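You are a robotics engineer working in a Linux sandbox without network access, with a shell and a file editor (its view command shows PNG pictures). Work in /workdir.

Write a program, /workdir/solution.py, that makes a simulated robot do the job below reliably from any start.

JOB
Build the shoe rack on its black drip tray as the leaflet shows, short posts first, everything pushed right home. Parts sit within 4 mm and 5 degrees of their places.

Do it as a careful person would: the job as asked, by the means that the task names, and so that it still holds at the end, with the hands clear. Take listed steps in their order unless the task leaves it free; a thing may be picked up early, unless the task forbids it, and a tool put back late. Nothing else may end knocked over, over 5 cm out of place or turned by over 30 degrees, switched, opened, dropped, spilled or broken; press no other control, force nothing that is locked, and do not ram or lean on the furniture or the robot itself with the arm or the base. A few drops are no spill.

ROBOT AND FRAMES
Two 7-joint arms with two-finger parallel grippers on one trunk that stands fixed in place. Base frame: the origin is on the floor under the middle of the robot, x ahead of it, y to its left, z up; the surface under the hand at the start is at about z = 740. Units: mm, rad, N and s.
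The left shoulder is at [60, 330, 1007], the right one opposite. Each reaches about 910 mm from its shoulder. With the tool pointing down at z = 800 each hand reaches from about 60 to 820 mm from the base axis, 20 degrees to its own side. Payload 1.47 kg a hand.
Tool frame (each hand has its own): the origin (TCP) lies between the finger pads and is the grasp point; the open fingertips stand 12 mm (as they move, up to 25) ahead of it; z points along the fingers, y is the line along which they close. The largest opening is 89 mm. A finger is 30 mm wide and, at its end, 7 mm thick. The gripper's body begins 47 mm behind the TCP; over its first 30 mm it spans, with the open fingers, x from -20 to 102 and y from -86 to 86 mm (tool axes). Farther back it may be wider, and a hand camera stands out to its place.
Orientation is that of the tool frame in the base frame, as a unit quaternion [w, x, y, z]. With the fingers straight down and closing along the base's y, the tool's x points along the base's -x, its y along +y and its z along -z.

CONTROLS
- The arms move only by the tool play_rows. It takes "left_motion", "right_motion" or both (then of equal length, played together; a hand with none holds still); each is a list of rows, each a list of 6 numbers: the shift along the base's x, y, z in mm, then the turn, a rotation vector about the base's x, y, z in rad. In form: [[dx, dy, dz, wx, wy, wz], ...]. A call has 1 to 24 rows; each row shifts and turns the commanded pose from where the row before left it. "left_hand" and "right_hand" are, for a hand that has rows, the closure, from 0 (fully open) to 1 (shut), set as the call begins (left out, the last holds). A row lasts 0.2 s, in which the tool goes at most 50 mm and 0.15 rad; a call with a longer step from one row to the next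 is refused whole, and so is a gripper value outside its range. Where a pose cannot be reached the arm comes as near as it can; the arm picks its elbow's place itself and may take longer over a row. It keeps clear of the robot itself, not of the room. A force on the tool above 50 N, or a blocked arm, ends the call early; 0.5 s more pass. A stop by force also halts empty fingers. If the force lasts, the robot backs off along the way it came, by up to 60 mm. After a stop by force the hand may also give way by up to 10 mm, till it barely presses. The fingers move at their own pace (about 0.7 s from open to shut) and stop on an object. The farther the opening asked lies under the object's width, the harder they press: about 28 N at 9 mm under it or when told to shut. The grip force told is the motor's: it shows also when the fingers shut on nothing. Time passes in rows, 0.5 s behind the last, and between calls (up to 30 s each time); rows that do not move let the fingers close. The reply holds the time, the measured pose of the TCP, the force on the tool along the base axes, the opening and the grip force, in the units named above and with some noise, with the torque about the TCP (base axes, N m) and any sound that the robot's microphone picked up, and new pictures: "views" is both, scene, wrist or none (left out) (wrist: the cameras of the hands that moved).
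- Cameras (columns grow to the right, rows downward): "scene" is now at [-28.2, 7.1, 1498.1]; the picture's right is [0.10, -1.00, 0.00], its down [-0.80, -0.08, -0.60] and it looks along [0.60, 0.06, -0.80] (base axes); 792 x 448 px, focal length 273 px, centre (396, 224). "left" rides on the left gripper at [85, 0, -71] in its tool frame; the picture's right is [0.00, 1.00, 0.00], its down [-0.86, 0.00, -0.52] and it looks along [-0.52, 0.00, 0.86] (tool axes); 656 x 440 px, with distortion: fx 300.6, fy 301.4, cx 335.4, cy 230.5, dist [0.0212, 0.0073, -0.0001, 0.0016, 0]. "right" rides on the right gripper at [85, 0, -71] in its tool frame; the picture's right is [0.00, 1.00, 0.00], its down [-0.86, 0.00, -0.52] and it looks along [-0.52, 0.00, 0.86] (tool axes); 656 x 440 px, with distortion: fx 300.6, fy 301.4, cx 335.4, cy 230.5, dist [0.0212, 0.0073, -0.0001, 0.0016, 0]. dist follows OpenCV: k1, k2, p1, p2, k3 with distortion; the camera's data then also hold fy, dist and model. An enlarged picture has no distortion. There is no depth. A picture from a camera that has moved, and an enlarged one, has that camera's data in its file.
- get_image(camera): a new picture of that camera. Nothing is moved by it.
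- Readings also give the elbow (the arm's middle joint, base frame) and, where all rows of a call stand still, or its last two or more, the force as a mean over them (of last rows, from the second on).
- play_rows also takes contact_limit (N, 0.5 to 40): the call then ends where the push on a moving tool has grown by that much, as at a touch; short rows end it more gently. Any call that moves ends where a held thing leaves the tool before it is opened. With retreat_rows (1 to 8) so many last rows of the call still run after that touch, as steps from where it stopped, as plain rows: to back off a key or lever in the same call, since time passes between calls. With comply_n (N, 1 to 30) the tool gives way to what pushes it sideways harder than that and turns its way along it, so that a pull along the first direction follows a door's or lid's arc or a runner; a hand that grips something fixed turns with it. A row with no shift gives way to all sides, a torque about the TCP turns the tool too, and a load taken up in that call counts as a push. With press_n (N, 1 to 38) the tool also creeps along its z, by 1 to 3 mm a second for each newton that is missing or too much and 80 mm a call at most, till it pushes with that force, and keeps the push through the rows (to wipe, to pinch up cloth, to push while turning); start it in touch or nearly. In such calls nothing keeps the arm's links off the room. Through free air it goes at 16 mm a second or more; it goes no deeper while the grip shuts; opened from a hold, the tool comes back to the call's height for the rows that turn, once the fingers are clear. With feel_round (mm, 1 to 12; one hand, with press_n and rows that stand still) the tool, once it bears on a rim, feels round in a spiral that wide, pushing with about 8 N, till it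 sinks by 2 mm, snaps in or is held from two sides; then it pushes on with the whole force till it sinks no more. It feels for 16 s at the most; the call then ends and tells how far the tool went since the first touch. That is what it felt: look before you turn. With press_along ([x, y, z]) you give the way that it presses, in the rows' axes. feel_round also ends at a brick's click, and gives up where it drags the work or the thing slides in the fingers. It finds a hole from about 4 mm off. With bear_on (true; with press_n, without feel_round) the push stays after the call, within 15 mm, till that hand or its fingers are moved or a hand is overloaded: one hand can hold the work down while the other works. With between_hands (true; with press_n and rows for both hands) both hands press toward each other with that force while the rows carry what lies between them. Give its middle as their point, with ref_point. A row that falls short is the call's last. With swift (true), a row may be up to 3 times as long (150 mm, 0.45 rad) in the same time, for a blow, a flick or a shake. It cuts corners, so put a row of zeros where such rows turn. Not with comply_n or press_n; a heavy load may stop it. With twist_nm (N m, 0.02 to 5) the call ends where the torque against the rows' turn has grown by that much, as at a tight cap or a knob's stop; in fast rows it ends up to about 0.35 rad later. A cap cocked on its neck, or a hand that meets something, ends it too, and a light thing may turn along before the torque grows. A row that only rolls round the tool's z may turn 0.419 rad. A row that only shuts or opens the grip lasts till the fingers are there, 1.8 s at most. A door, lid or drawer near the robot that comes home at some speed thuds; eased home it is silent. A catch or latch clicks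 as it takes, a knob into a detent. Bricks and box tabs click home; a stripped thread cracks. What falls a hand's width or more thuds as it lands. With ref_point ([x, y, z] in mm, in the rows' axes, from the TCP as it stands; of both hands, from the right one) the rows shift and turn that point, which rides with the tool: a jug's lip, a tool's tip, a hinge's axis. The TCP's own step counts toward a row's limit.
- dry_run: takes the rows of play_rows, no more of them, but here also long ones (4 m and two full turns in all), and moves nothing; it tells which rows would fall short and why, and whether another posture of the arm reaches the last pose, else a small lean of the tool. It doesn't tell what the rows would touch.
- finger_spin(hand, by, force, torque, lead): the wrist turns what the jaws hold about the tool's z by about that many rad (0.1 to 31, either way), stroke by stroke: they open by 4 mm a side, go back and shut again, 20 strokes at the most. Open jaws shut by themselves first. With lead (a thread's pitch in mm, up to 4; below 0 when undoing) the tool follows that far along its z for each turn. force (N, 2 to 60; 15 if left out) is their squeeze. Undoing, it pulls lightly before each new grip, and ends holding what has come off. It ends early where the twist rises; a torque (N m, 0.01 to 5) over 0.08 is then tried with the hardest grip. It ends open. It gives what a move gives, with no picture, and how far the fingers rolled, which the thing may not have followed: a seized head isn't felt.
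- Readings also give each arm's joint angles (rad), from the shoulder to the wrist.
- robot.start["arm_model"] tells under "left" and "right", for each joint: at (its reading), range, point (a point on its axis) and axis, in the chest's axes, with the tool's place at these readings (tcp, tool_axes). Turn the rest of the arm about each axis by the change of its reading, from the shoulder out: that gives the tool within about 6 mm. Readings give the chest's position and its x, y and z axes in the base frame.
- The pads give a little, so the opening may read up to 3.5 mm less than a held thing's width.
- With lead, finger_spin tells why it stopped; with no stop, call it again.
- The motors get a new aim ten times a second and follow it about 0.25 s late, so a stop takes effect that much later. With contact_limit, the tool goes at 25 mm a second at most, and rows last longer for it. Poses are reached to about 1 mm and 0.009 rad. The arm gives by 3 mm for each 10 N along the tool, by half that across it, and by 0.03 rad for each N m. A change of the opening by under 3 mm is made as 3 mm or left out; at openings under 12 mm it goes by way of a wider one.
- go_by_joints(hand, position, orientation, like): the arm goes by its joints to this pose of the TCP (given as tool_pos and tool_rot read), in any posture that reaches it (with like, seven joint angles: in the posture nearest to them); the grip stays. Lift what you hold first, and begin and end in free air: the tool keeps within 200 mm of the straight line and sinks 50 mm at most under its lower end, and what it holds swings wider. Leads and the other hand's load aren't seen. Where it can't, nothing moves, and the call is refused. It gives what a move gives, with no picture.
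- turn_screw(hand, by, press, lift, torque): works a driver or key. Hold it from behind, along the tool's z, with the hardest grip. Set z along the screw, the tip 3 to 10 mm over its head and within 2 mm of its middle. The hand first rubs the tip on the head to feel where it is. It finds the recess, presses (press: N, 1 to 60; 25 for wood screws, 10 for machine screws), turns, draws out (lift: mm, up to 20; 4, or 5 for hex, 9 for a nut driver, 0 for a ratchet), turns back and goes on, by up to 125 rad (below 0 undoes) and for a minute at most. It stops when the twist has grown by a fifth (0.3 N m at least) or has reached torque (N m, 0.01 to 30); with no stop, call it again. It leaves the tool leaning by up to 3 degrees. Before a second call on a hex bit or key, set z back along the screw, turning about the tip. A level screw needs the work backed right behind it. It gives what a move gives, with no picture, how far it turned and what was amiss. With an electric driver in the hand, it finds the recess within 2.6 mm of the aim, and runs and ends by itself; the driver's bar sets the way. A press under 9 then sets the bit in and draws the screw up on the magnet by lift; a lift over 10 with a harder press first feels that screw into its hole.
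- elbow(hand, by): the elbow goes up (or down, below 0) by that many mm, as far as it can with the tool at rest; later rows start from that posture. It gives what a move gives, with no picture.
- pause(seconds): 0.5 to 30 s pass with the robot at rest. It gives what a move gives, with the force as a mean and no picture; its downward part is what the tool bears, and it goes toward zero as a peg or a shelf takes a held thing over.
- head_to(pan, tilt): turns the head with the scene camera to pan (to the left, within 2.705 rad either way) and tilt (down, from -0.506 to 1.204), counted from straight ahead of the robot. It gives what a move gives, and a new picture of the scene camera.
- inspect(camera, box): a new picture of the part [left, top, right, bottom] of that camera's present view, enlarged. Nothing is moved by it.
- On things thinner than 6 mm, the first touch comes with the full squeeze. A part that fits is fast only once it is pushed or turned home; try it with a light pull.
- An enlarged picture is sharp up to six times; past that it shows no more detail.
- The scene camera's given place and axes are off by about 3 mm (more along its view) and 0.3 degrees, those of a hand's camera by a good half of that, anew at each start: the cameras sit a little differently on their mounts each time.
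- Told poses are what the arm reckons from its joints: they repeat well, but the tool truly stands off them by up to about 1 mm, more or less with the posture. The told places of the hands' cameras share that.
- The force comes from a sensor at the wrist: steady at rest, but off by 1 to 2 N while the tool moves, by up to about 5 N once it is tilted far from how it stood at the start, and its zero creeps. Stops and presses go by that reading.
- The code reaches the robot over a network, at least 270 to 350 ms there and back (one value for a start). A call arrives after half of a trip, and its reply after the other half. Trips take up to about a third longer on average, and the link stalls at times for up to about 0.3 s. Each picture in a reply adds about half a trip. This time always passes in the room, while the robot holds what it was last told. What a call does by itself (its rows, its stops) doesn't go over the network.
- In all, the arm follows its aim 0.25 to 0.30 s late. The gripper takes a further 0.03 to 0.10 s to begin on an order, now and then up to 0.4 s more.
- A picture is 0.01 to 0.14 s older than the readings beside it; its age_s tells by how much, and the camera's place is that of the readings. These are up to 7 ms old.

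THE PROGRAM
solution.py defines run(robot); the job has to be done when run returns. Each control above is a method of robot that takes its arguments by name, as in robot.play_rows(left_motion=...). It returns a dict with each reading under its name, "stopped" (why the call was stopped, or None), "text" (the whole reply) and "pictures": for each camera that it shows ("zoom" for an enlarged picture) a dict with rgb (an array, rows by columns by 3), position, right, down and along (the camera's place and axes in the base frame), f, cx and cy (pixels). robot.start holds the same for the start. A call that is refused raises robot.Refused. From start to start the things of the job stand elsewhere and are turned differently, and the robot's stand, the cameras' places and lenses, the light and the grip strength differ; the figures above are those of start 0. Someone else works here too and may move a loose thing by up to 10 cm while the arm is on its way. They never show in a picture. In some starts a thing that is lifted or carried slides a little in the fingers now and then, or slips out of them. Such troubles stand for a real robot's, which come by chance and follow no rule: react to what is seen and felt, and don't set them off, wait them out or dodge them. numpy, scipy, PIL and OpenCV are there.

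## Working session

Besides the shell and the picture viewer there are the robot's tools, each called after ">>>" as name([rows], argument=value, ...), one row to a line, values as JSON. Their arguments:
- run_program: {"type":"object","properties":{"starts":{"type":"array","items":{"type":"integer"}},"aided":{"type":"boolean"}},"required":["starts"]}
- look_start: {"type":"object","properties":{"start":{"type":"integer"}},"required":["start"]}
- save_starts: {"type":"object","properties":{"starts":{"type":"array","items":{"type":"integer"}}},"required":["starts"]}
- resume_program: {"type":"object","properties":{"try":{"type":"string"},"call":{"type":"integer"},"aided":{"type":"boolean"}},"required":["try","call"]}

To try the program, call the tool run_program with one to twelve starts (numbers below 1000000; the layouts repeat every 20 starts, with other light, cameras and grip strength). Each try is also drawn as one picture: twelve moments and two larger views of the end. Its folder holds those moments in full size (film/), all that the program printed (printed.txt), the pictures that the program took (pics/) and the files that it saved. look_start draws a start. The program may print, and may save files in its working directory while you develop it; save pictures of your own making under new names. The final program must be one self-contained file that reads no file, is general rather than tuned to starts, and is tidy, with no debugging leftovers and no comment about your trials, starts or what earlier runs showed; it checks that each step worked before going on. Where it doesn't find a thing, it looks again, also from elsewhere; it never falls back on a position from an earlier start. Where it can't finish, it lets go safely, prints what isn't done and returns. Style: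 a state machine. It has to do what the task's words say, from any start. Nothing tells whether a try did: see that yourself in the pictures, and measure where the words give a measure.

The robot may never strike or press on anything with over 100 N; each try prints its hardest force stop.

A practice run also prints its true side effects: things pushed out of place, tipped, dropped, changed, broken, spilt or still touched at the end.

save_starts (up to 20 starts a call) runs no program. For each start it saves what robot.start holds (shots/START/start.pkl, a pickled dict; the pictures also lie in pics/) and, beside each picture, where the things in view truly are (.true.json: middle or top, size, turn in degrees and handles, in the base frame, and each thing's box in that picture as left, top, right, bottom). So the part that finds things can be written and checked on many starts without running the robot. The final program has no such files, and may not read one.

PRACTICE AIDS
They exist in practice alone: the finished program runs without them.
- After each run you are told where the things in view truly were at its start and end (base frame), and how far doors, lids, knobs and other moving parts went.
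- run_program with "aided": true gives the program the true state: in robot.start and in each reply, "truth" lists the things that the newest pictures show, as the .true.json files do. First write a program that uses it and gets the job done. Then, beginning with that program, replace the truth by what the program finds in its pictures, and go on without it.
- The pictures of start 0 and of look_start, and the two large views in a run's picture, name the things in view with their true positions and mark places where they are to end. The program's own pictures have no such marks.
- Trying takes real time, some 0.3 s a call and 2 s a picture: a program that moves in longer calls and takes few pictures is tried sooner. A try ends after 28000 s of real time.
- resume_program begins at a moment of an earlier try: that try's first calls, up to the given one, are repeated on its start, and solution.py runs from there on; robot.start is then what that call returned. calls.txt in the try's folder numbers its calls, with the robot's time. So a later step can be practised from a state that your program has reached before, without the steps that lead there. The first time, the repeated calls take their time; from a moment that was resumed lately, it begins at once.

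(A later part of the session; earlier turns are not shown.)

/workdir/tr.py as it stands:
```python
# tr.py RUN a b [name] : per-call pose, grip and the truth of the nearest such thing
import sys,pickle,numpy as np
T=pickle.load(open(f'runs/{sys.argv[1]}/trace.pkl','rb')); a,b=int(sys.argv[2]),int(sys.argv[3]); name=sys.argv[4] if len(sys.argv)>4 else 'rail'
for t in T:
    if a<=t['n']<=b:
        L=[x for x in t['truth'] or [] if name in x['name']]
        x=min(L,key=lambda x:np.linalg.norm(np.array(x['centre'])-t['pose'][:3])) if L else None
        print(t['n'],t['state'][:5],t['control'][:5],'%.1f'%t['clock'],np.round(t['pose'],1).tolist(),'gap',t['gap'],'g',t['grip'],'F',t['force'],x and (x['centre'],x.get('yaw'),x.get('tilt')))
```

```bash
cd /workdir && python3 tr.py 029_start1001 169 184 "short post" | cut -c1-170; python3 tr.py 029_start1001 249 263 "short post" | cut -c1-170; sed -n 205,240p runs/029_start1001/log.txt | grep -v "not found\|elbow\|  side rail\|shelf" | cut -c1-170 | tail -22; grep -n "cal left\|cal right" runs/029_start1001/log.txt | head -2
```

```text
169 fetch play_ 312.3 [317.7, 125.1, 926.9, 45.1, 12.1, -0.0] gap 27.7 g 0.0 F [0.3, -0.1, 0.3] ([317.0, 125.0, 775.0], -86.0, 0)
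170 fetch play_ 318.1 [318.0, 124.9, 801.5, 45.1, 12.1, -0.0] gap 27.7 g 0.1 F [0.7, 0.1, 0.2] ([317.0, 125.0, 775.0], -86.0, 0)
171 fetch play_ 319.4 [317.9, 124.8, 801.6, 45.1, 12.2, -0.1] gap 16.0 g 27.9 F [0.5, 0.1, 0.2] ([317.0, 125.0, 775.0], -86.0, 0)
172 fetch play_ 321.0 [317.3, 125.1, 923.0, 45.1, 12.2, -0.1] gap 16.0 g 27.7 F [0.9, 0.3, 0.0] ([317.0, 125.0, 896.0], -86.0, 0)
173 fetch get_i 321.0 [317.3, 125.1, 923.0, 45.1, 12.2, -0.1] gap 16.0 g None F None ([317.0, 125.0, 896.0], -86.0, 0)
174 aim play_ 327.1 [446.5, 237.2, 924.3, -81.2, 14.8, -0.2] gap 16.0 g 27.7 F [-0.7, -0.8, -0.5] ([446.0, 237.0, 898.0], 148.0, 3)
175 aim inspe 327.1 [446.5, 237.2, 924.3, -81.2, 14.8, -0.2] gap 16.0 g None F None ([446.0, 237.0, 898.0], 148.0, 3)
176 seat play_ 329.3 [458.1, 176.4, 854.5, -81.3, 12.2, 0.2] gap 16.0 g 27.7 F [-0.4, 0.0, -0.1] ([458.0, 177.0, 828.0], 148.0, 0)
177 seat play_ 331.9 [458.9, 176.5, 825.3, -81.3, 12.2, 0.2] gap 16.0 g 27.7 F [-0.7, -0.4, 0.8] ([459.0, 177.0, 802.0], 149.0, 3)
178 seat play_ 335.1 [458.7, 176.4, 824.9, -81.3, 12.3, 0.3] gap 16.0 g 28.3 F [-2.0, 0.1, 8.8] ([459.0, 177.0, 803.0], 151.0, 6)
179 seat play_ 338.4 [458.7, 176.4, 824.9, -81.3, 12.4, 0.4] gap 16.0 g 28.3 F [-0.3, -0.4, 7.1] ([459.0, 177.0, 803.0], 151.0, 6)
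180 seat play_ 341.6 [458.8, 175.5, 824.4, -81.0, 12.5, 0.4] gap 16.0 g 27.5 F [-0.7, -1.9, 7.0] ([459.0, 176.0, 803.0], 152.0, 7)
181 seat play_ 356.7 [467.4, 180.1, 819.8, -80.5, 10.7, -0.4] gap 15.6 g 27.9 F [-0.4, -0.5, 3.6] ([467.0, 181.0, 802.0], 156.0, 9)
182 put_b play_ 358.3 [466.9, 179.4, 922.2, -80.5, 10.7, -0.6] gap 15.6 g 28.1 F [-0.4, -0.1, 0.0] ([467.0, 181.0, 905.0], 156.0, 9)
183 put_b play_ 363.6 [318.3, 126.2, 923.0, 44.9, 12.0, -0.0] gap 15.6 g 27.5 F [0.7, 0.2, 0.4] ([317.0, 126.0, 906.0], -79.0, 8)
184 put_b play_ 364.6 [317.1, 125.2, 923.0, 44.8, 12.1, -0.0] gap 15.6 g 27.9 F [0.7, -0.2, 0.0] ([316.0, 124.0, 906.0], -79.0, 8)
249 fetch play_ 486.6 [312.8, 121.0, 923.5, 45.1, 22.2, 0.0] gap 28.1 g 0.0 F [1.8, 0.4, 0.4] ([314.0, 122.0, 775.0], -79.0, 0)
250 fetch play_ 492.2 [313.5, 120.4, 803.3, 45.1, 22.3, -0.0] gap 28.1 g 0.0 F [1.2, 0.6, 0.5] ([314.0, 122.0, 775.0], -79.0, 0)
251 fetch play_ 493.5 [313.4, 120.7, 803.3, 45.1, 22.1, -0.2] gap 15.6 g 27.8 F [1.1, 0.0, 0.4] ([314.0, 121.0, 775.0], -79.0, 0)
252 fetch play_ 495.1 [312.9, 121.2, 920.3, 45.1, 22.1, -0.2] gap 15.6 g 28.4 F [1.3, 0.3, 0.3] ([313.0, 121.0, 892.0], -79.0, 0)
253 fetch get_i 495.1 [312.9, 121.2, 920.3, 45.1, 22.1, -0.2] gap 15.6 g None F None ([313.0, 121.0, 892.0], -79.0, 0)
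254 aim play_ 501.4 [465.1, 204.3, 921.7, -100.3, 22.0, -0.1] gap 15.6 g 28.0 F [-1.1, -0.9, -0.6] ([465.0, 204.0, 894.0], 135.0, 0)
255 aim play_ 502.8 [475.5, 214.3, 921.5, -111.3, 21.8, 0.3] gap 15.6 g 28.3 F [-1.2, -0.5, -0.3] ([475.0, 214.0, 894.0], 124.0, 0)
256 aim inspe 502.8 [475.5, 214.3, 921.5, -111.3, 21.8, 0.3] gap 15.6 g None F None ([475.0, 214.0, 894.0], 124.0, 0)
257 seat play_ 504.8 [460.5, 177.3, 849.0, -110.8, 21.8, -0.1] gap 15.6 g 28.0 F [-1.1, -0.5, -0.4] ([460.0, 177.0, 821.0], 125.0, 0)
258 seat play_ 507.1 [460.6, 177.6, 826.5, -110.8, 21.8, -0.2] gap 15.6 g 28.0 F [-1.2, -0.7, -0.2] ([460.0, 177.0, 802.0], 125.0, 3)
259 seat play_ 510.3 [461.3, 177.4, 826.7, -110.7, 21.9, 0.0] gap 15.6 g 27.9 F [-2.7, -0.1, 8.7] ([461.0, 177.0, 803.0], 126.0, 4)
260 seat play_ 513.5 [461.4, 177.3, 826.7, -110.8, 22.0, 0.1] gap 15.6 g 27.5 F [-1.4, -0.2, 7.9] ([461.0, 177.0, 803.0], 126.0, 4)
261 seat play_ 516.8 [461.5, 176.9, 826.6, -110.8, 22.2, 0.1] gap 15.6 g 28.0 F [-2.4, -1.1, 8.3] ([461.0, 177.0, 803.0], 126.0, 5)
262 seat play_ 533.8 [462.0, 180.6, 822.0, -110.9, 20.7, -1.6] gap 15.6 g 27.6 F [-8.3, 4.5, 10.7] ([461.0, 181.0, 803.0], 127.0, 7)
263 put_b play_ 535.3 [463.9, 180.1, 918.4, -110.8, 21.1, -0.7] gap 15.6 g 27.4 F [-1.1, -0.4, -0.5] ([464.0, 180.0, 900.0], 127.0, 7)
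  cal left [2.07, 1.49, -1.33, -3.12, 0.07, -0.68, -2.23, 1.24, 0.4] max 1.7
  cal right [1.37, -0.99, 2.57, 0.42, 0.76, -0.28, -2.28, -0.18, -0.55] max 2.1
[602s #298] count_posts
  posts [('short post', [313.5, 119.7]), ('long post', [306.9, 297.9]), ('long post', [308.7, 253.2]), ('long post', [310.0, 208.8]), ('long post', [311.9, 164.2])]
[648s #321] plan
  move near left short post right Hold(flip=0, tilt=22, offset=0, sag=0) [313.5, 119.7, 775.0] 0 Spin(turn=45, roll=0) -> [459.6, 174.8, 779.0] Spin(turn=75, roll=0) 2.9
[648s #321] fetch
    #325 sight [312.3, 119.5, 810.0] off [-1.1, -0.3] slant [0.02, 0.05] h 140 score 0.90 tilt 30 pic 90
    #329 play_rows {'contact_limit': 6} -> z 802.4 xy [310.7, 117.7] F [0.8, -0.5, -0.1] T [0.07, 0.12, 0.06] gap 27.7 stop=None rows 12
  part was [312.3, 119.5, 775.0] 0.0 gap 15.6
[673s #332] aim
    #334 sight [458.2, 175.2, 768.0] off [-1.4, 0.3] slant [0.02, 0.04] h 246 score 0.88 tilt 22 pic 92
  tray [539.0, 5.8, 740.0] -6.0 goal [458.2, 175.2, 779.0]
[676s #334] seat
  set_down at [457.4, 172.9, 806.7, 69.0, 22.0, 0.0] shift [-0.0, -0.0] yaw 0.0 pinch 0.0
    #336 play_rows {'contact_limit': 2.5} -> z 825.6 xy [456.8, 173.1] F [0.5, -0.3, -0.4] T [0.03, 0.07, 0.05] gap 15.6 stop=stopped in row 4 (right hand): the force on 
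    #337 play_rows {'press_n': 8} -> z 806.6 xy [456.9, 173.2] F [-1.0, -4.4, 8.1] T [-0.05, 0.14, 0.04] gap 15.6 stop=None rows 12
  height -0.1 pose off [-0.5, 0.3, -0.1, -0.1, 0.2, -0.3]
    #338 play_rows {'press_n': 14} -> z 806.6 xy [456.9, 173.3] F [-2.3, -7.7, 14.2] T [-0.14, 0.21, 0.05] gap 15.6 stop=None rows 3
[687s #339] check
    #343 sight [457.9, 175.3, 814.0] off [-0.3, 0.1] slant [-0.12, 0.05] h 132 score 0.89 tilt 22 pic 93
    #345 sight [457.8, 175.6, 814.0] off [-0.5, 0.4] slant [0.18, 0.01] h 131 score 0.89 tilt 22 pic 94
32:  cal left [2.07, 1.49, -1.33, -3.12, 0.07, -0.68, -2.23, 1.24, 0.4] max 1.7
33:  cal right [1.37, -0.99, 2.57, 0.42, 0.76, -0.28, -2.28, -0.18, -0.55] max 2.1
```

```bash
cd /workdir && ls && ls runs | tail -5 && wc -l src/*.py && cat src/e_job.py
```

```text
__pycache__
ana.py
build.sh
ds.py
dv.py
ed.py
fin.py
held.py
hooks.py
jumps.py
kall.sh
kin.py
ksim.py
log.txt
mont.py
old
pics
resume.py
rf.py
runs
sdat.py
shots
sl.sh
slides.py
solution.py
src
start0
sv.py
t_by.py
t_cap.py
t_cap2.py
t_cap3.py
t_cap4.py
t_cnt.py
t_cnt2.py
t_cr.py
t_cross.py
t_cross2.py
t_dip.py
t_fall.py
t_fr.py
t_held.py
t_held2.py
t_held3.py
t_held4.py
t_inhand.py
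t_land.py
t_leaf.py
t_lie.py
t_map.py
t_plan.py
t_plan2.py
t_snap.py
t_stand.py
t_stand2.py
t_survey.py
t_sv.py
t_sv2.py
t_touch.py
t_tube.py
tmp
tr.py
ut.py
028_start1017
028_start1018
029_start1001
029_start1004
029_start1014
  111 src/a_geometry.py
  252 src/b_parts.py
  168 src/c_vision.py
  432 src/d_hand.py
  503 src/e_job.py
    1 src/start0.py
   45 src/x_fall.py
   33 src/x_held.py
   17 src/x_reach.py
   77 src/x_turn.py
  170 src/z_dev.py
 1809 total
# ---------------------------------------------------------------------------------- the job

class State(enum.Enum):
    SURVEY = "survey"
    CALIBRATE = "calibrate"
    COUNT_POSTS = "count_posts"
    PLAN = "plan"
    FETCH = "fetch"
    AIM = "aim"
    SEAT = "seat"
    CHECK = "check"
    STRAIGHTEN = "straighten"
    NUDGE = "nudge"
    STAND_UP = "stand_up"
    PUT_BACK = "put_back"
    SET_ASIDE = "set_aside"
    FINISH = "finish"
    DONE = "done"


@dataclass
class Move:
    """One part's way from where it is to a slot or, with no slot, to a handier place."""

    cost: float
    hand: Hand
    hold: Hold
    part: Part
    take: Spin
    goal: Part
    put: Spin
    slot: Slot = None
    entry: Part = None      # where the seats really stand
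    pinch: float = 0.0      # how much too close together they stand


class Builder:
    MOST_TROUBLES = 14
    MOST_NUDGES = 3
    JOINT_DEPTH = 20
    TABLE_TOP = (500, 0, 0, 900, 1500, 0, TABLE)
    # Where each hand stops for the survey: x, y toward its own side, and two tilts.
    STATIONS = {"left": ((400, 480, 5, 44), (490, 290, 44, 5), (420, 80, 5, 44)),
                "right": ((420, 400, 5, 44), (490, 150, 44, 5))}

    def __init__(self, robot):
        self.todo = list(all_slots())
        self.built, self.loose, self.bystanders = [], [], []
        self.doubted = []       # places where a close look did not show what the map did
        self.hands = [Hand(robot, name, self.bystanders) for name in ("left", "right")]
        self.tray = self.holder = self.map = self.move = None
        self.troubles = self.nudges = 0
        self.upright = False
        self.failures = Counter()

    def run(self):
        state = State.SURVEY
        while state is not State.DONE:
            try:
                state = getattr(self, state.value)()
            except Trouble as trouble:
                print(f"{state.value}: {trouble}")
                state = self.recover(state, trouble)

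    def recover(self, failed, trouble):
        """The state to go on with after trouble."""
        self.troubles += 1
        move = self.move
        if move is not None:
            self.failures[move.hand, type(move.part), move.hold.flip, move.hold.tilt] += 1
            if failed is State.FETCH and isinstance(trouble, Unseen):
                self.doubted.append(move.part.middle)
            if move.hand.load is not None and failed is not State.PUT_BACK:
                return State.PUT_BACK
        if any(hand.load is not None for hand in self.hands):
            return State.SET_ASIDE
        return State.DONE if failed is State.FINISH else self.fresh_start()

    def fresh_start(self):
        return State.SURVEY if self.troubles < self.MOST_TROUBLES else State.FINISH

    def kit(self, ahead=0):
        """The things of the job as they stand now, or once so many more slots are filled."""
        placed = [slot.part(self.tray) for slot in self.built + self.todo[:ahead]]
        return [self.tray, self.holder, *self.loose, *placed]

    def solids(self, things=None):
        """All that stands in the way."""
        things = (things or self.kit()) + self.bystanders
        return np.vstack([self.TABLE_TOP, *(thing.solids() for thing in things)])

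    def clear_hands(self):
        for hand in sorted(self.hands, key=lambda hand: hand.pose[2]):
            hand.go_home(None if self.tray is None else self.solids())

    def take_up(self, move):
        """Makes this the present move, with the other hand out of the way."""
        if move is None:
            raise Trouble("neither hand reaches the top of the rack")
        if self.move is None or self.move.hand is not move.hand:
            self.clear_hands()
        self.move = move

    # Finding things.

    def aside(self):
        """A way to shift the views, so that after each trouble things are seen from elsewhere."""
        return np.sin(np.array([2.4, 1.3]) * self.troubles)

    def survey(self):
        """Maps the table with both wrist cameras."""
        self.move = None
        self.clear_hands()
        shift, pictures = 25 * self.aside(), []
        for hand in self.hands:
            for x, y, *tilts in self.STATIONS[hand.name]:
                for tilt in tilts:
                    hand.glide([[x + shift[0], hand.side * y + shift[1], hand.home[2], 0, tilt, 0]])
                    pictures.append(hand.picture())
            hand.glide([hand.home])
        self.map = Survey(pictures)
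        self.hands[0].wall = self.map.left_edge + 60
        tray, holder = self.map.tray(), self.map.holder()
        if tray is None or holder is None:
            raise Trouble("the tray or the post holder is not to be seen")
        if self.tray is not None and abs(wrap(tray.yaw - self.tray.yaw)) > 90:
            tray.yaw += 180
        if self.tray is None or tray.distance(self.tray) > 9:
            self.tray = tray
        self.holder = holder
        self.bystanders[:] = self.map.bystanders(tray)
        wanted, self.loose = Counter(slot.kind for slot in self.todo), []
        rails = [rail for rail in self.map.rails(Rail)
                 if all(np.linalg.norm(rail.middle - place) > 25 for place in self.doubted)]
        rails += [rail for rail in self.map.rails(FallenRail) if all(map(rail.apart_from, rails))]
        for kind, parts in ((Rail, rails), (Tube, self.map.tubes())):
            self.loose += itertools.islice(filter(tray.apart_from, parts), wanted[kind])
        if any(issubclass(slot.kind, Post) for slot in self.todo):
            self.loose += holder.posts(LongPost)
        return State.CALIBRATE

    def calibrate(self):
        for hand in self.hands:
            if hand.mount_error is None:
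                self.clear_hands()
                socket = min(self.tray.marks(), key=lambda mark: np.linalg.norm(
                    mark.point[:2] - (520, 150 * hand.side)))
                hand.calibrate(socket, self.solids())
        return State.COUNT_POSTS

    def count_posts(self):
        """Finds the posts in the holder. An empty hole can look like a cap, but less clearly."""
        wanted = Counter(slot.kind for slot in self.todo if issubclass(slot.kind, Post))
        if not wanted:
            return State.PLAN
        self.clear_hands()
        hand, solids, clarity, found = self.hands[0], self.solids(), {}, []
        for posts in zip(self.holder.posts(LongPost), self.holder.posts(ShortPost)):
            top = posts[0].marks()[0].point
            picture = hand.close_up(top, np.r_[top, 0, 20, 0], solids, self.aside() / 12, 55)
            for post in posts:
                mark = post.marks()[0]
                point = picture.find(mark, 20)
                if point is not None:
                    post.follow([mark.point], [point])
                    clarity[post] = picture.votes(post.marks()[0], 1, 0.2).max()
                    break
        for kind, count in wanted.items():
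            posts = [post for post in clarity if type(post) is kind]
            if len(posts) < count:
                raise Trouble(f"a {kind.name} is not to be seen in the holder")
            found += sorted(posts, key=clarity.get)[-count:]
        self.loose = [part for part in self.loose if not isinstance(part, Post)] + found
        return State.PLAN

    def look(self, marks, work, spare=False):
        """Where close looks show the marks; if one can be spared, None stands for it."""
        solids, seen = self.solids(), []
        for mark in marks:
            try:
                seen.append(self.move.hand.sight(mark, work, solids)[1])
            except Unseen:
                if not spare or any(point is None for point in seen):
                    raise
                seen.append(None)
        return seen

    @staticmethod
    def pin_down(thing, marks, seen, tolerance):
        """Corrects a thing's place by where the marks that go with it are seen."""
        pairs = [(mark.point, point) for mark, point in zip(marks, seen) if point is not None]
        if thing.follow(*zip(*pairs)) > tolerance:
            raise Trouble(f"what is seen does not fit the {thing.name}")

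    # Planning.

    def grips(self, site, ahead=0):
        """For each hand and hold that suits a part at this site: its cost and the best spin."""
        others = [thing for thing in self.kit(ahead) if thing is not site]
        highest = max(thing.solids()[:, 6].max() for thing in others)
        ceiling = highest + Hand.MARGIN + site.half_height - site.middle[2]
        solids = self.solids(others)
        solids = solids[beside(site.middle, solids) < 550]
        balls = gripper_balls(site.opening)
        best = {}
        for hold in site.holds:
            poses = np.array([site.stance(hold, spin) for spin in site.spins])
            taste = ((hold.tilt - 25) / 35) ** 2 + abs(hold.offset) / 60 + np.abs(poses[:, 5]) / 50
            for hand in self.hands:
                costs = taste + np.maximum(hand.strain(poses),
                                           hand.strain(poses + max(ceiling, 40) * RISE))
                costs += max(-hand.side * site.middle[1], 0) / 150
                costs += 2 * self.failures[hand, type(site), hold.flip, hold.tilt]
                for index in np.argsort(costs):
                    least = best.get((hand, hold), (np.inf,))[0]
                    if costs[index] >= least:
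                        break
                    body = hand.body(poses[[index]], balls)
                    gap = min(clearance(body, solids), -hand.overhang(body)[0])
                    elbow_room = clearance(hand.forearm(poses[[index]], 300), solids)
                    cost = costs[index] + max(9 - gap, 0) / 3 + max(80 - elbow_room, 0) / 20
                    if gap > 1.5 and cost < least:
                        best[hand, hold] = cost, site.spins[index]
        return best

    @staticmethod
    def best_move(part, takes, goal, puts):
        moves = (Move(takes[key][0] + puts[key][0], *key, part, takes[key][1], goal, puts[key][1])
                 for key in takes if key in puts)
        return min(moves, key=lambda move: move.cost, default=None)

    def plan(self):
        """Chooses the part for the next slot, leaving suitable ones for the later slots."""
        if not self.todo:
            return State.STRAIGHTEN
        self.move = None
        kind, goal = self.todo[0].kind, self.todo[0].part(self.tray)
        for part in self.loose:
            if kind is Rail and type(part) is FallenRail:
                grips = self.grips(part)
                self.move = self.best_move(part, grips, part, grips)
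                if self.move is not None:
                    return State.FETCH
        parts = [part for part in self.loose if type(part) is kind]
        aheads = [ahead for ahead, slot in enumerate(self.todo) if slot.kind is kind][:len(parts)]
        costs = np.array([self.effort(parts, ahead) for ahead in aheads])

        def total(index):
            later = np.delete(costs[1:], index, axis=1)
            return 1.5 * costs[0, index] + later[linear_sum_assignment(later)].sum()

        for index in sorted(range(len(parts)), key=total):
            part, takes, puts = parts[index], self.grips(parts[index]), self.grips(goal)
            self.move = self.best_move(part, takes, goal, puts)
            if self.move is not None:
                self.move.slot = self.todo[0]
            self.move = self.move or self.detour(part, takes, goal, puts)
            if self.move is not None:
                return State.FETCH
        raise Trouble(f"no {kind.name} is to be seen that a hand can bring to its place")

    def effort(self, parts, ahead):
        """What it would cost to bring each part to a slot that lies so far ahead."""
        goal, costs = self.todo[ahead].part(self.tray), []
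        puts = self.grips(goal, ahead)
        for part in parts:
            takes = self.grips(part, ahead)
            move = self.best_move(part, takes, goal, puts)
            costs.append(move.cost if move else 20 + min(takes.values(), default=[40])[0])
        return costs

    def detour(self, part, takes, goal, puts):
        """A move to a free spot on the table from which the part can go on to the goal."""
        kind, solids, options = type(part), self.solids()[1:], []
        spots = [kind((x, y, TABLE + kind.half_height), yaw) for x in range(300, 800, 40)
                 for y in range(-500, 700, 40) for yaw in range(0, 360, 30)]
        spots.sort(key=lambda spot: np.linalg.norm(spot.middle[:2] - (450, 200)))
        for spot in spots if takes and puts else ():
            outline = spot.at(np.array(kind.balls)[:, :3])
            if self.map.room(outline) < 40 or beside(outline, solids).min() < 40:
                continue
            grips = self.grips(spot)
            move = self.best_move(part, takes, spot, grips)
            onward = self.best_move(spot, grips, goal, puts)
            if move and onward:
                options.append((move.cost + onward.cost, move))
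            if len(options) > 25:
                break
        return min(options, key=lambda option: option[0], default=(0, None))[1]

    # Handling.

    def grasp(self):
        """Closes the fingers on the part, and notes just where they have it."""
        hand, part, hold = self.move.hand, self.move.part, self.move.hold._replace(sag=0)
        pose = part.stance(hold, self.move.take)
        hand.open_to(part.opening)
        hand.line_up(pose, self.solids())
        if hand.lower(pose[2], 6) and hand.pose[2] > pose[2] + 3:
            raise Trouble(f"the fingers met something above the {part.name}")
        hand.open_to(0)
        if abs(hand.opening - part.width) > 3:
            hand.open_to(part.opening)
            raise Trouble(f"the fingers did not close on the {part.name}")
        miss = yawed((hand.pose - pose)[:3], -pose[3])[0]
        self.move.hold = hold._replace(offset=hold.offset + miss)

    def fetch(self):
        move, part = self.move, self.move.part
        self.clear_hands()
        if part.marks():
            seen = self.look(part.marks(), part.stance(move.hold, move.take))
            self.pin_down(part, part.marks(), seen, 2.5)
        self.grasp()
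        move.hand.load = part.load(move.hand.pose)
        self.loose.remove(part)
        move.hand.rise(self.solids())
        if isinstance(part, Post):
            self.note_slide()
        return State.STAND_UP if isinstance(part, FallenRail) else State.AIM

    def note_slide(self):
        """Looks how far at the least the lifted post has slid in the fingers, and allows for it."""
        move, hand, post = self.move, self.move.hand, self.move.part
        cap = post.marks()[0].point + (hand.pose - post.stance(move.hold, move.take))[:3]
        picture = hand.picture()
        slide = max(range(0, 46, 2), key=lambda slide: picture.votes(
            Mark(cap - slide * UP, hand.pose[3], HELD_CAP), 1.6, 0.4).max())
        move.hold = move.hold._replace(sag=max(slide - 6, 0))
        hand.load = post.load(post.stance(move.hold, move.take))

    def aim(self):
        """Measures the seats with the part in hand."""
        move, slot = self.move, self.move.slot
        move.entry = move.goal
        if slot is not None:
            marks = slot.marks(self.tray)
            spare = len(marks) > 2 or (len(marks) == 2 and self.tray.measured)
            seen = self.look(marks, move.goal.stance(move.hold, move.put), spare)
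            if not (slot.sways and self.tray.measured):
                self.pin_down(self.tray, marks, seen, 7 if slot.sways else 4)
                self.tray.measured = True
            move.goal = slot.part(self.tray)
            move.entry, move.pinch = slot.entry(self.tray, seen)
        return State.SEAT

    def set_down(self, place, spin):
        """Lowers the held part, and works it in if it sticks; returns whether it is in."""
        hand, pose = self.move.hand, place.stance(self.move.hold, spin)
        hand.line_up(pose, self.solids())
        hand.lower(pose[2] - 1)
        # A part that has slid down in the fingers lands early, be it in its seat or on the rim.
        early = hand.pose[2] - pose[2]
        slide = max(early if early < self.JOINT_DEPTH - 6 else early - self.JOINT_DEPTH, 0)
        for search in ({"circle": 0}, {"circle": 1.5}, {"circle": 3}, {"feel_round": 4}):
            if hand.pose[2] < pose[2] + slide + place.proud:
                return True
            hand.press(8, **search)
        return hand.pose[2] < pose[2] + slide + place.proud

    def lay_in(self, tube, spin):
        """Dips one end of the tube into the rail that leans in more, and pushes that rail out
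        till the other end can come down too; returns whether it is in."""
        hand, pose = self.move.hand, tube.stance(self.move.hold, spin)
        side = 1 if yawed(self.move.goal.middle - tube.middle, -tube.yaw)[0] > 0 else -1
        shift = max(self.move.pinch / 2 + 2.5, 1)
        dipped = tube.swung(pose, -side * (shift + 1), 15.5, side * 3.6)
        hand.line_up(dipped, self.solids())
        hand.lower(dipped[2])
        for push in side * (shift + np.array([0, 3, 6])):
            pushed = tube.swung(pose, push, 15.5, side * 3.6)
            hand.glide([at_height(hand.pose, pushed[2]), pushed])
            hand.ease(tube.swung(pose, push, -1, 0))
            if hand.pose[2] < pose[2] + tube.proud:
                return True
        return False

    def let_go(self):
        self.move.hand.load = None
        self.move.hand.open_to(self.move.part.opening)

    def seat(self):
        """Puts the part in, draws it and whatever carries it square, and pushes it home."""
        move, hand = self.move, self.move.hand
        insert = self.lay_in if move.slot and move.slot.kind is Tube else self.set_down
        if not insert(move.entry, move.put):
            raise Trouble(f"the {move.part.name} does not go into its seat")
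        pose = move.goal.stance(move.hold, move.put)
        askew = np.abs(wrap(hand.pose - pose) * [1, 1, 0, 2, 0, 0]).max() > 1.3
        if askew and not isinstance(move.part, Post):
            hand.step_over(pose)
        hand.press(move.part.push)
        self.let_go()
        if move.slot is None:
            self.loose.append(move.goal)
            return State.PLAN
        self.built.append(self.todo.pop(0))
        return State.CHECK

    def check(self):
        """Looks whether the part is there and right home. One that stands proud is taken again."""
        move, part, solids = self.move, self.move.goal, self.solids()
        move.hand.rise(solids)
        work, offsets = part.stance(move.hold, move.put), []
        for mark in part.marks():
            with contextlib.suppress(Unseen):
                offsets.append(move.hand.locate(mark, work, solids, part.slants) - mark.point)
        if offsets and np.max(offsets, 0)[2] < 3.5:
            print(f"{move.slot.label}: in place")
            return State.PLAN
        self.todo.insert(0, self.built.pop())
        if not offsets:
            raise Trouble(f"the {move.slot.label} is not to be seen in its place")
        print(f"{move.slot.label}: not right home")
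        move.part, move.take = type(part)(part.middle + np.mean(offsets, 0), part.yaw), move.put
        self.loose.append(move.part)
        self.troubles += 1
        return State.FETCH if self.troubles < self.MOST_TROUBLES else State.FINISH

    def straighten(self):
        """Looks whether the top rails stand over their places, and draws back one that leans."""
        rails = [slot.part(self.tray) for slot in self.built if slot.kind is Rail and slot.sways]
        for rail in rails:
            moves = [self.find_sleeve(Sleeve(rail.at((x, 0, 0)), rail.yaw)) for x in (-98, 98)]
            if np.linalg.norm(sum(move.part.middle - move.goal.middle for move in moves) / 2) > 3.2:
                self.nudges += 1
                if self.nudges > self.MOST_NUDGES:
                    return State.FINISH
                self.take_up(max(moves, key=lambda move: move.part.distance(move.goal)))
                return State.NUDGE
        self.upright = True
        return State.FINISH

    def find_sleeve(self, goal):
        """The move that would bring a sleeve from where it is seen to its place."""
        grips = self.grips(goal)
        self.take_up(self.best_move(copy.deepcopy(goal), grips, goal, grips))
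        seen = self.look(goal.marks(), goal.stance(self.move.hold, self.move.put))
        self.pin_down(self.move.part, goal.marks(), seen, 1)
        return self.move

    def nudge(self):
        move = self.move
        self.grasp()
        move.hand.glide([move.goal.stance(move.hold, move.put)])
        self.let_go()
        move.hand.rise(self.solids())
        return State.STRAIGHTEN

    def stand_up(self):
        """The other hand takes the fallen rail by one end, turns it upright and gives it back."""
        hand, solids = self.move.hand, self.solids()
        helper = self.hands[hand is self.hands[0]]
        rail = FallenRail((400, 100 * hand.side, 1200), -55 * hand.side)
        meeting = rail.stance(self.move.hold, Spin(0, 0))
        standby = meeting - (*yawed((160, 0, 0), rail.yaw), 0, 0, 0)
        self.doubted.clear()
        hand.travel(standby, solids)
        helper.travel(np.r_[rail.at((106, 0, 0)), rail.yaw + 180, 90, 0], solids)
        try:
            if hand.ease(meeting):
                raise Trouble("the rail met the other hand")
            helper.take_over(hand, rail, 44)
            hand.glide([meeting + 60 * RISE, np.r_[rail.at((-38, 0, 70)), rail.yaw, 30, 0]])
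            walls = {}
            for roll in (90, -90):
                helper.roll_to(roll)
                walls[roll] = hand.zoom(rail.middle, 50).cradle_walls(rail)
            helper.roll_to(max(walls, key=walls.get))
            hand.glide([meeting + 60 * RISE])
            hand.lower(meeting[2], 6)
            hand.take_over(helper, rail, rail.width)
        finally:
            hand.glide([at_height(standby, hand.pose[2])])
            helper.roll_to(0)
            helper.go_home(solids)
        return State.PUT_BACK

    def put_back(self):
        self.set_down(self.move.part, self.move.take)
        self.let_go()
        self.loose.append(self.move.part)
        return self.fresh_start()

    def set_aside(self):
        """Lowers a part that cannot be put back onto whatever is under it."""
        hand = next(hand for hand in self.hands if hand.load is not None)
        try:
            hand.lower(TABLE, 3)
        finally:
            hand.load = None
            hand.open_to(hand.opening + 12)
        return self.fresh_start()

    def finish(self):
        undone = [slot.label for slot in self.todo] + ["top tier upright"] * (not self.upright)
        print("Not done: " + ", ".join(undone) if undone else "The rack is built.")
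        self.clear_hands()
        return State.DONE


def run(robot):
    Builder(robot).run()
```

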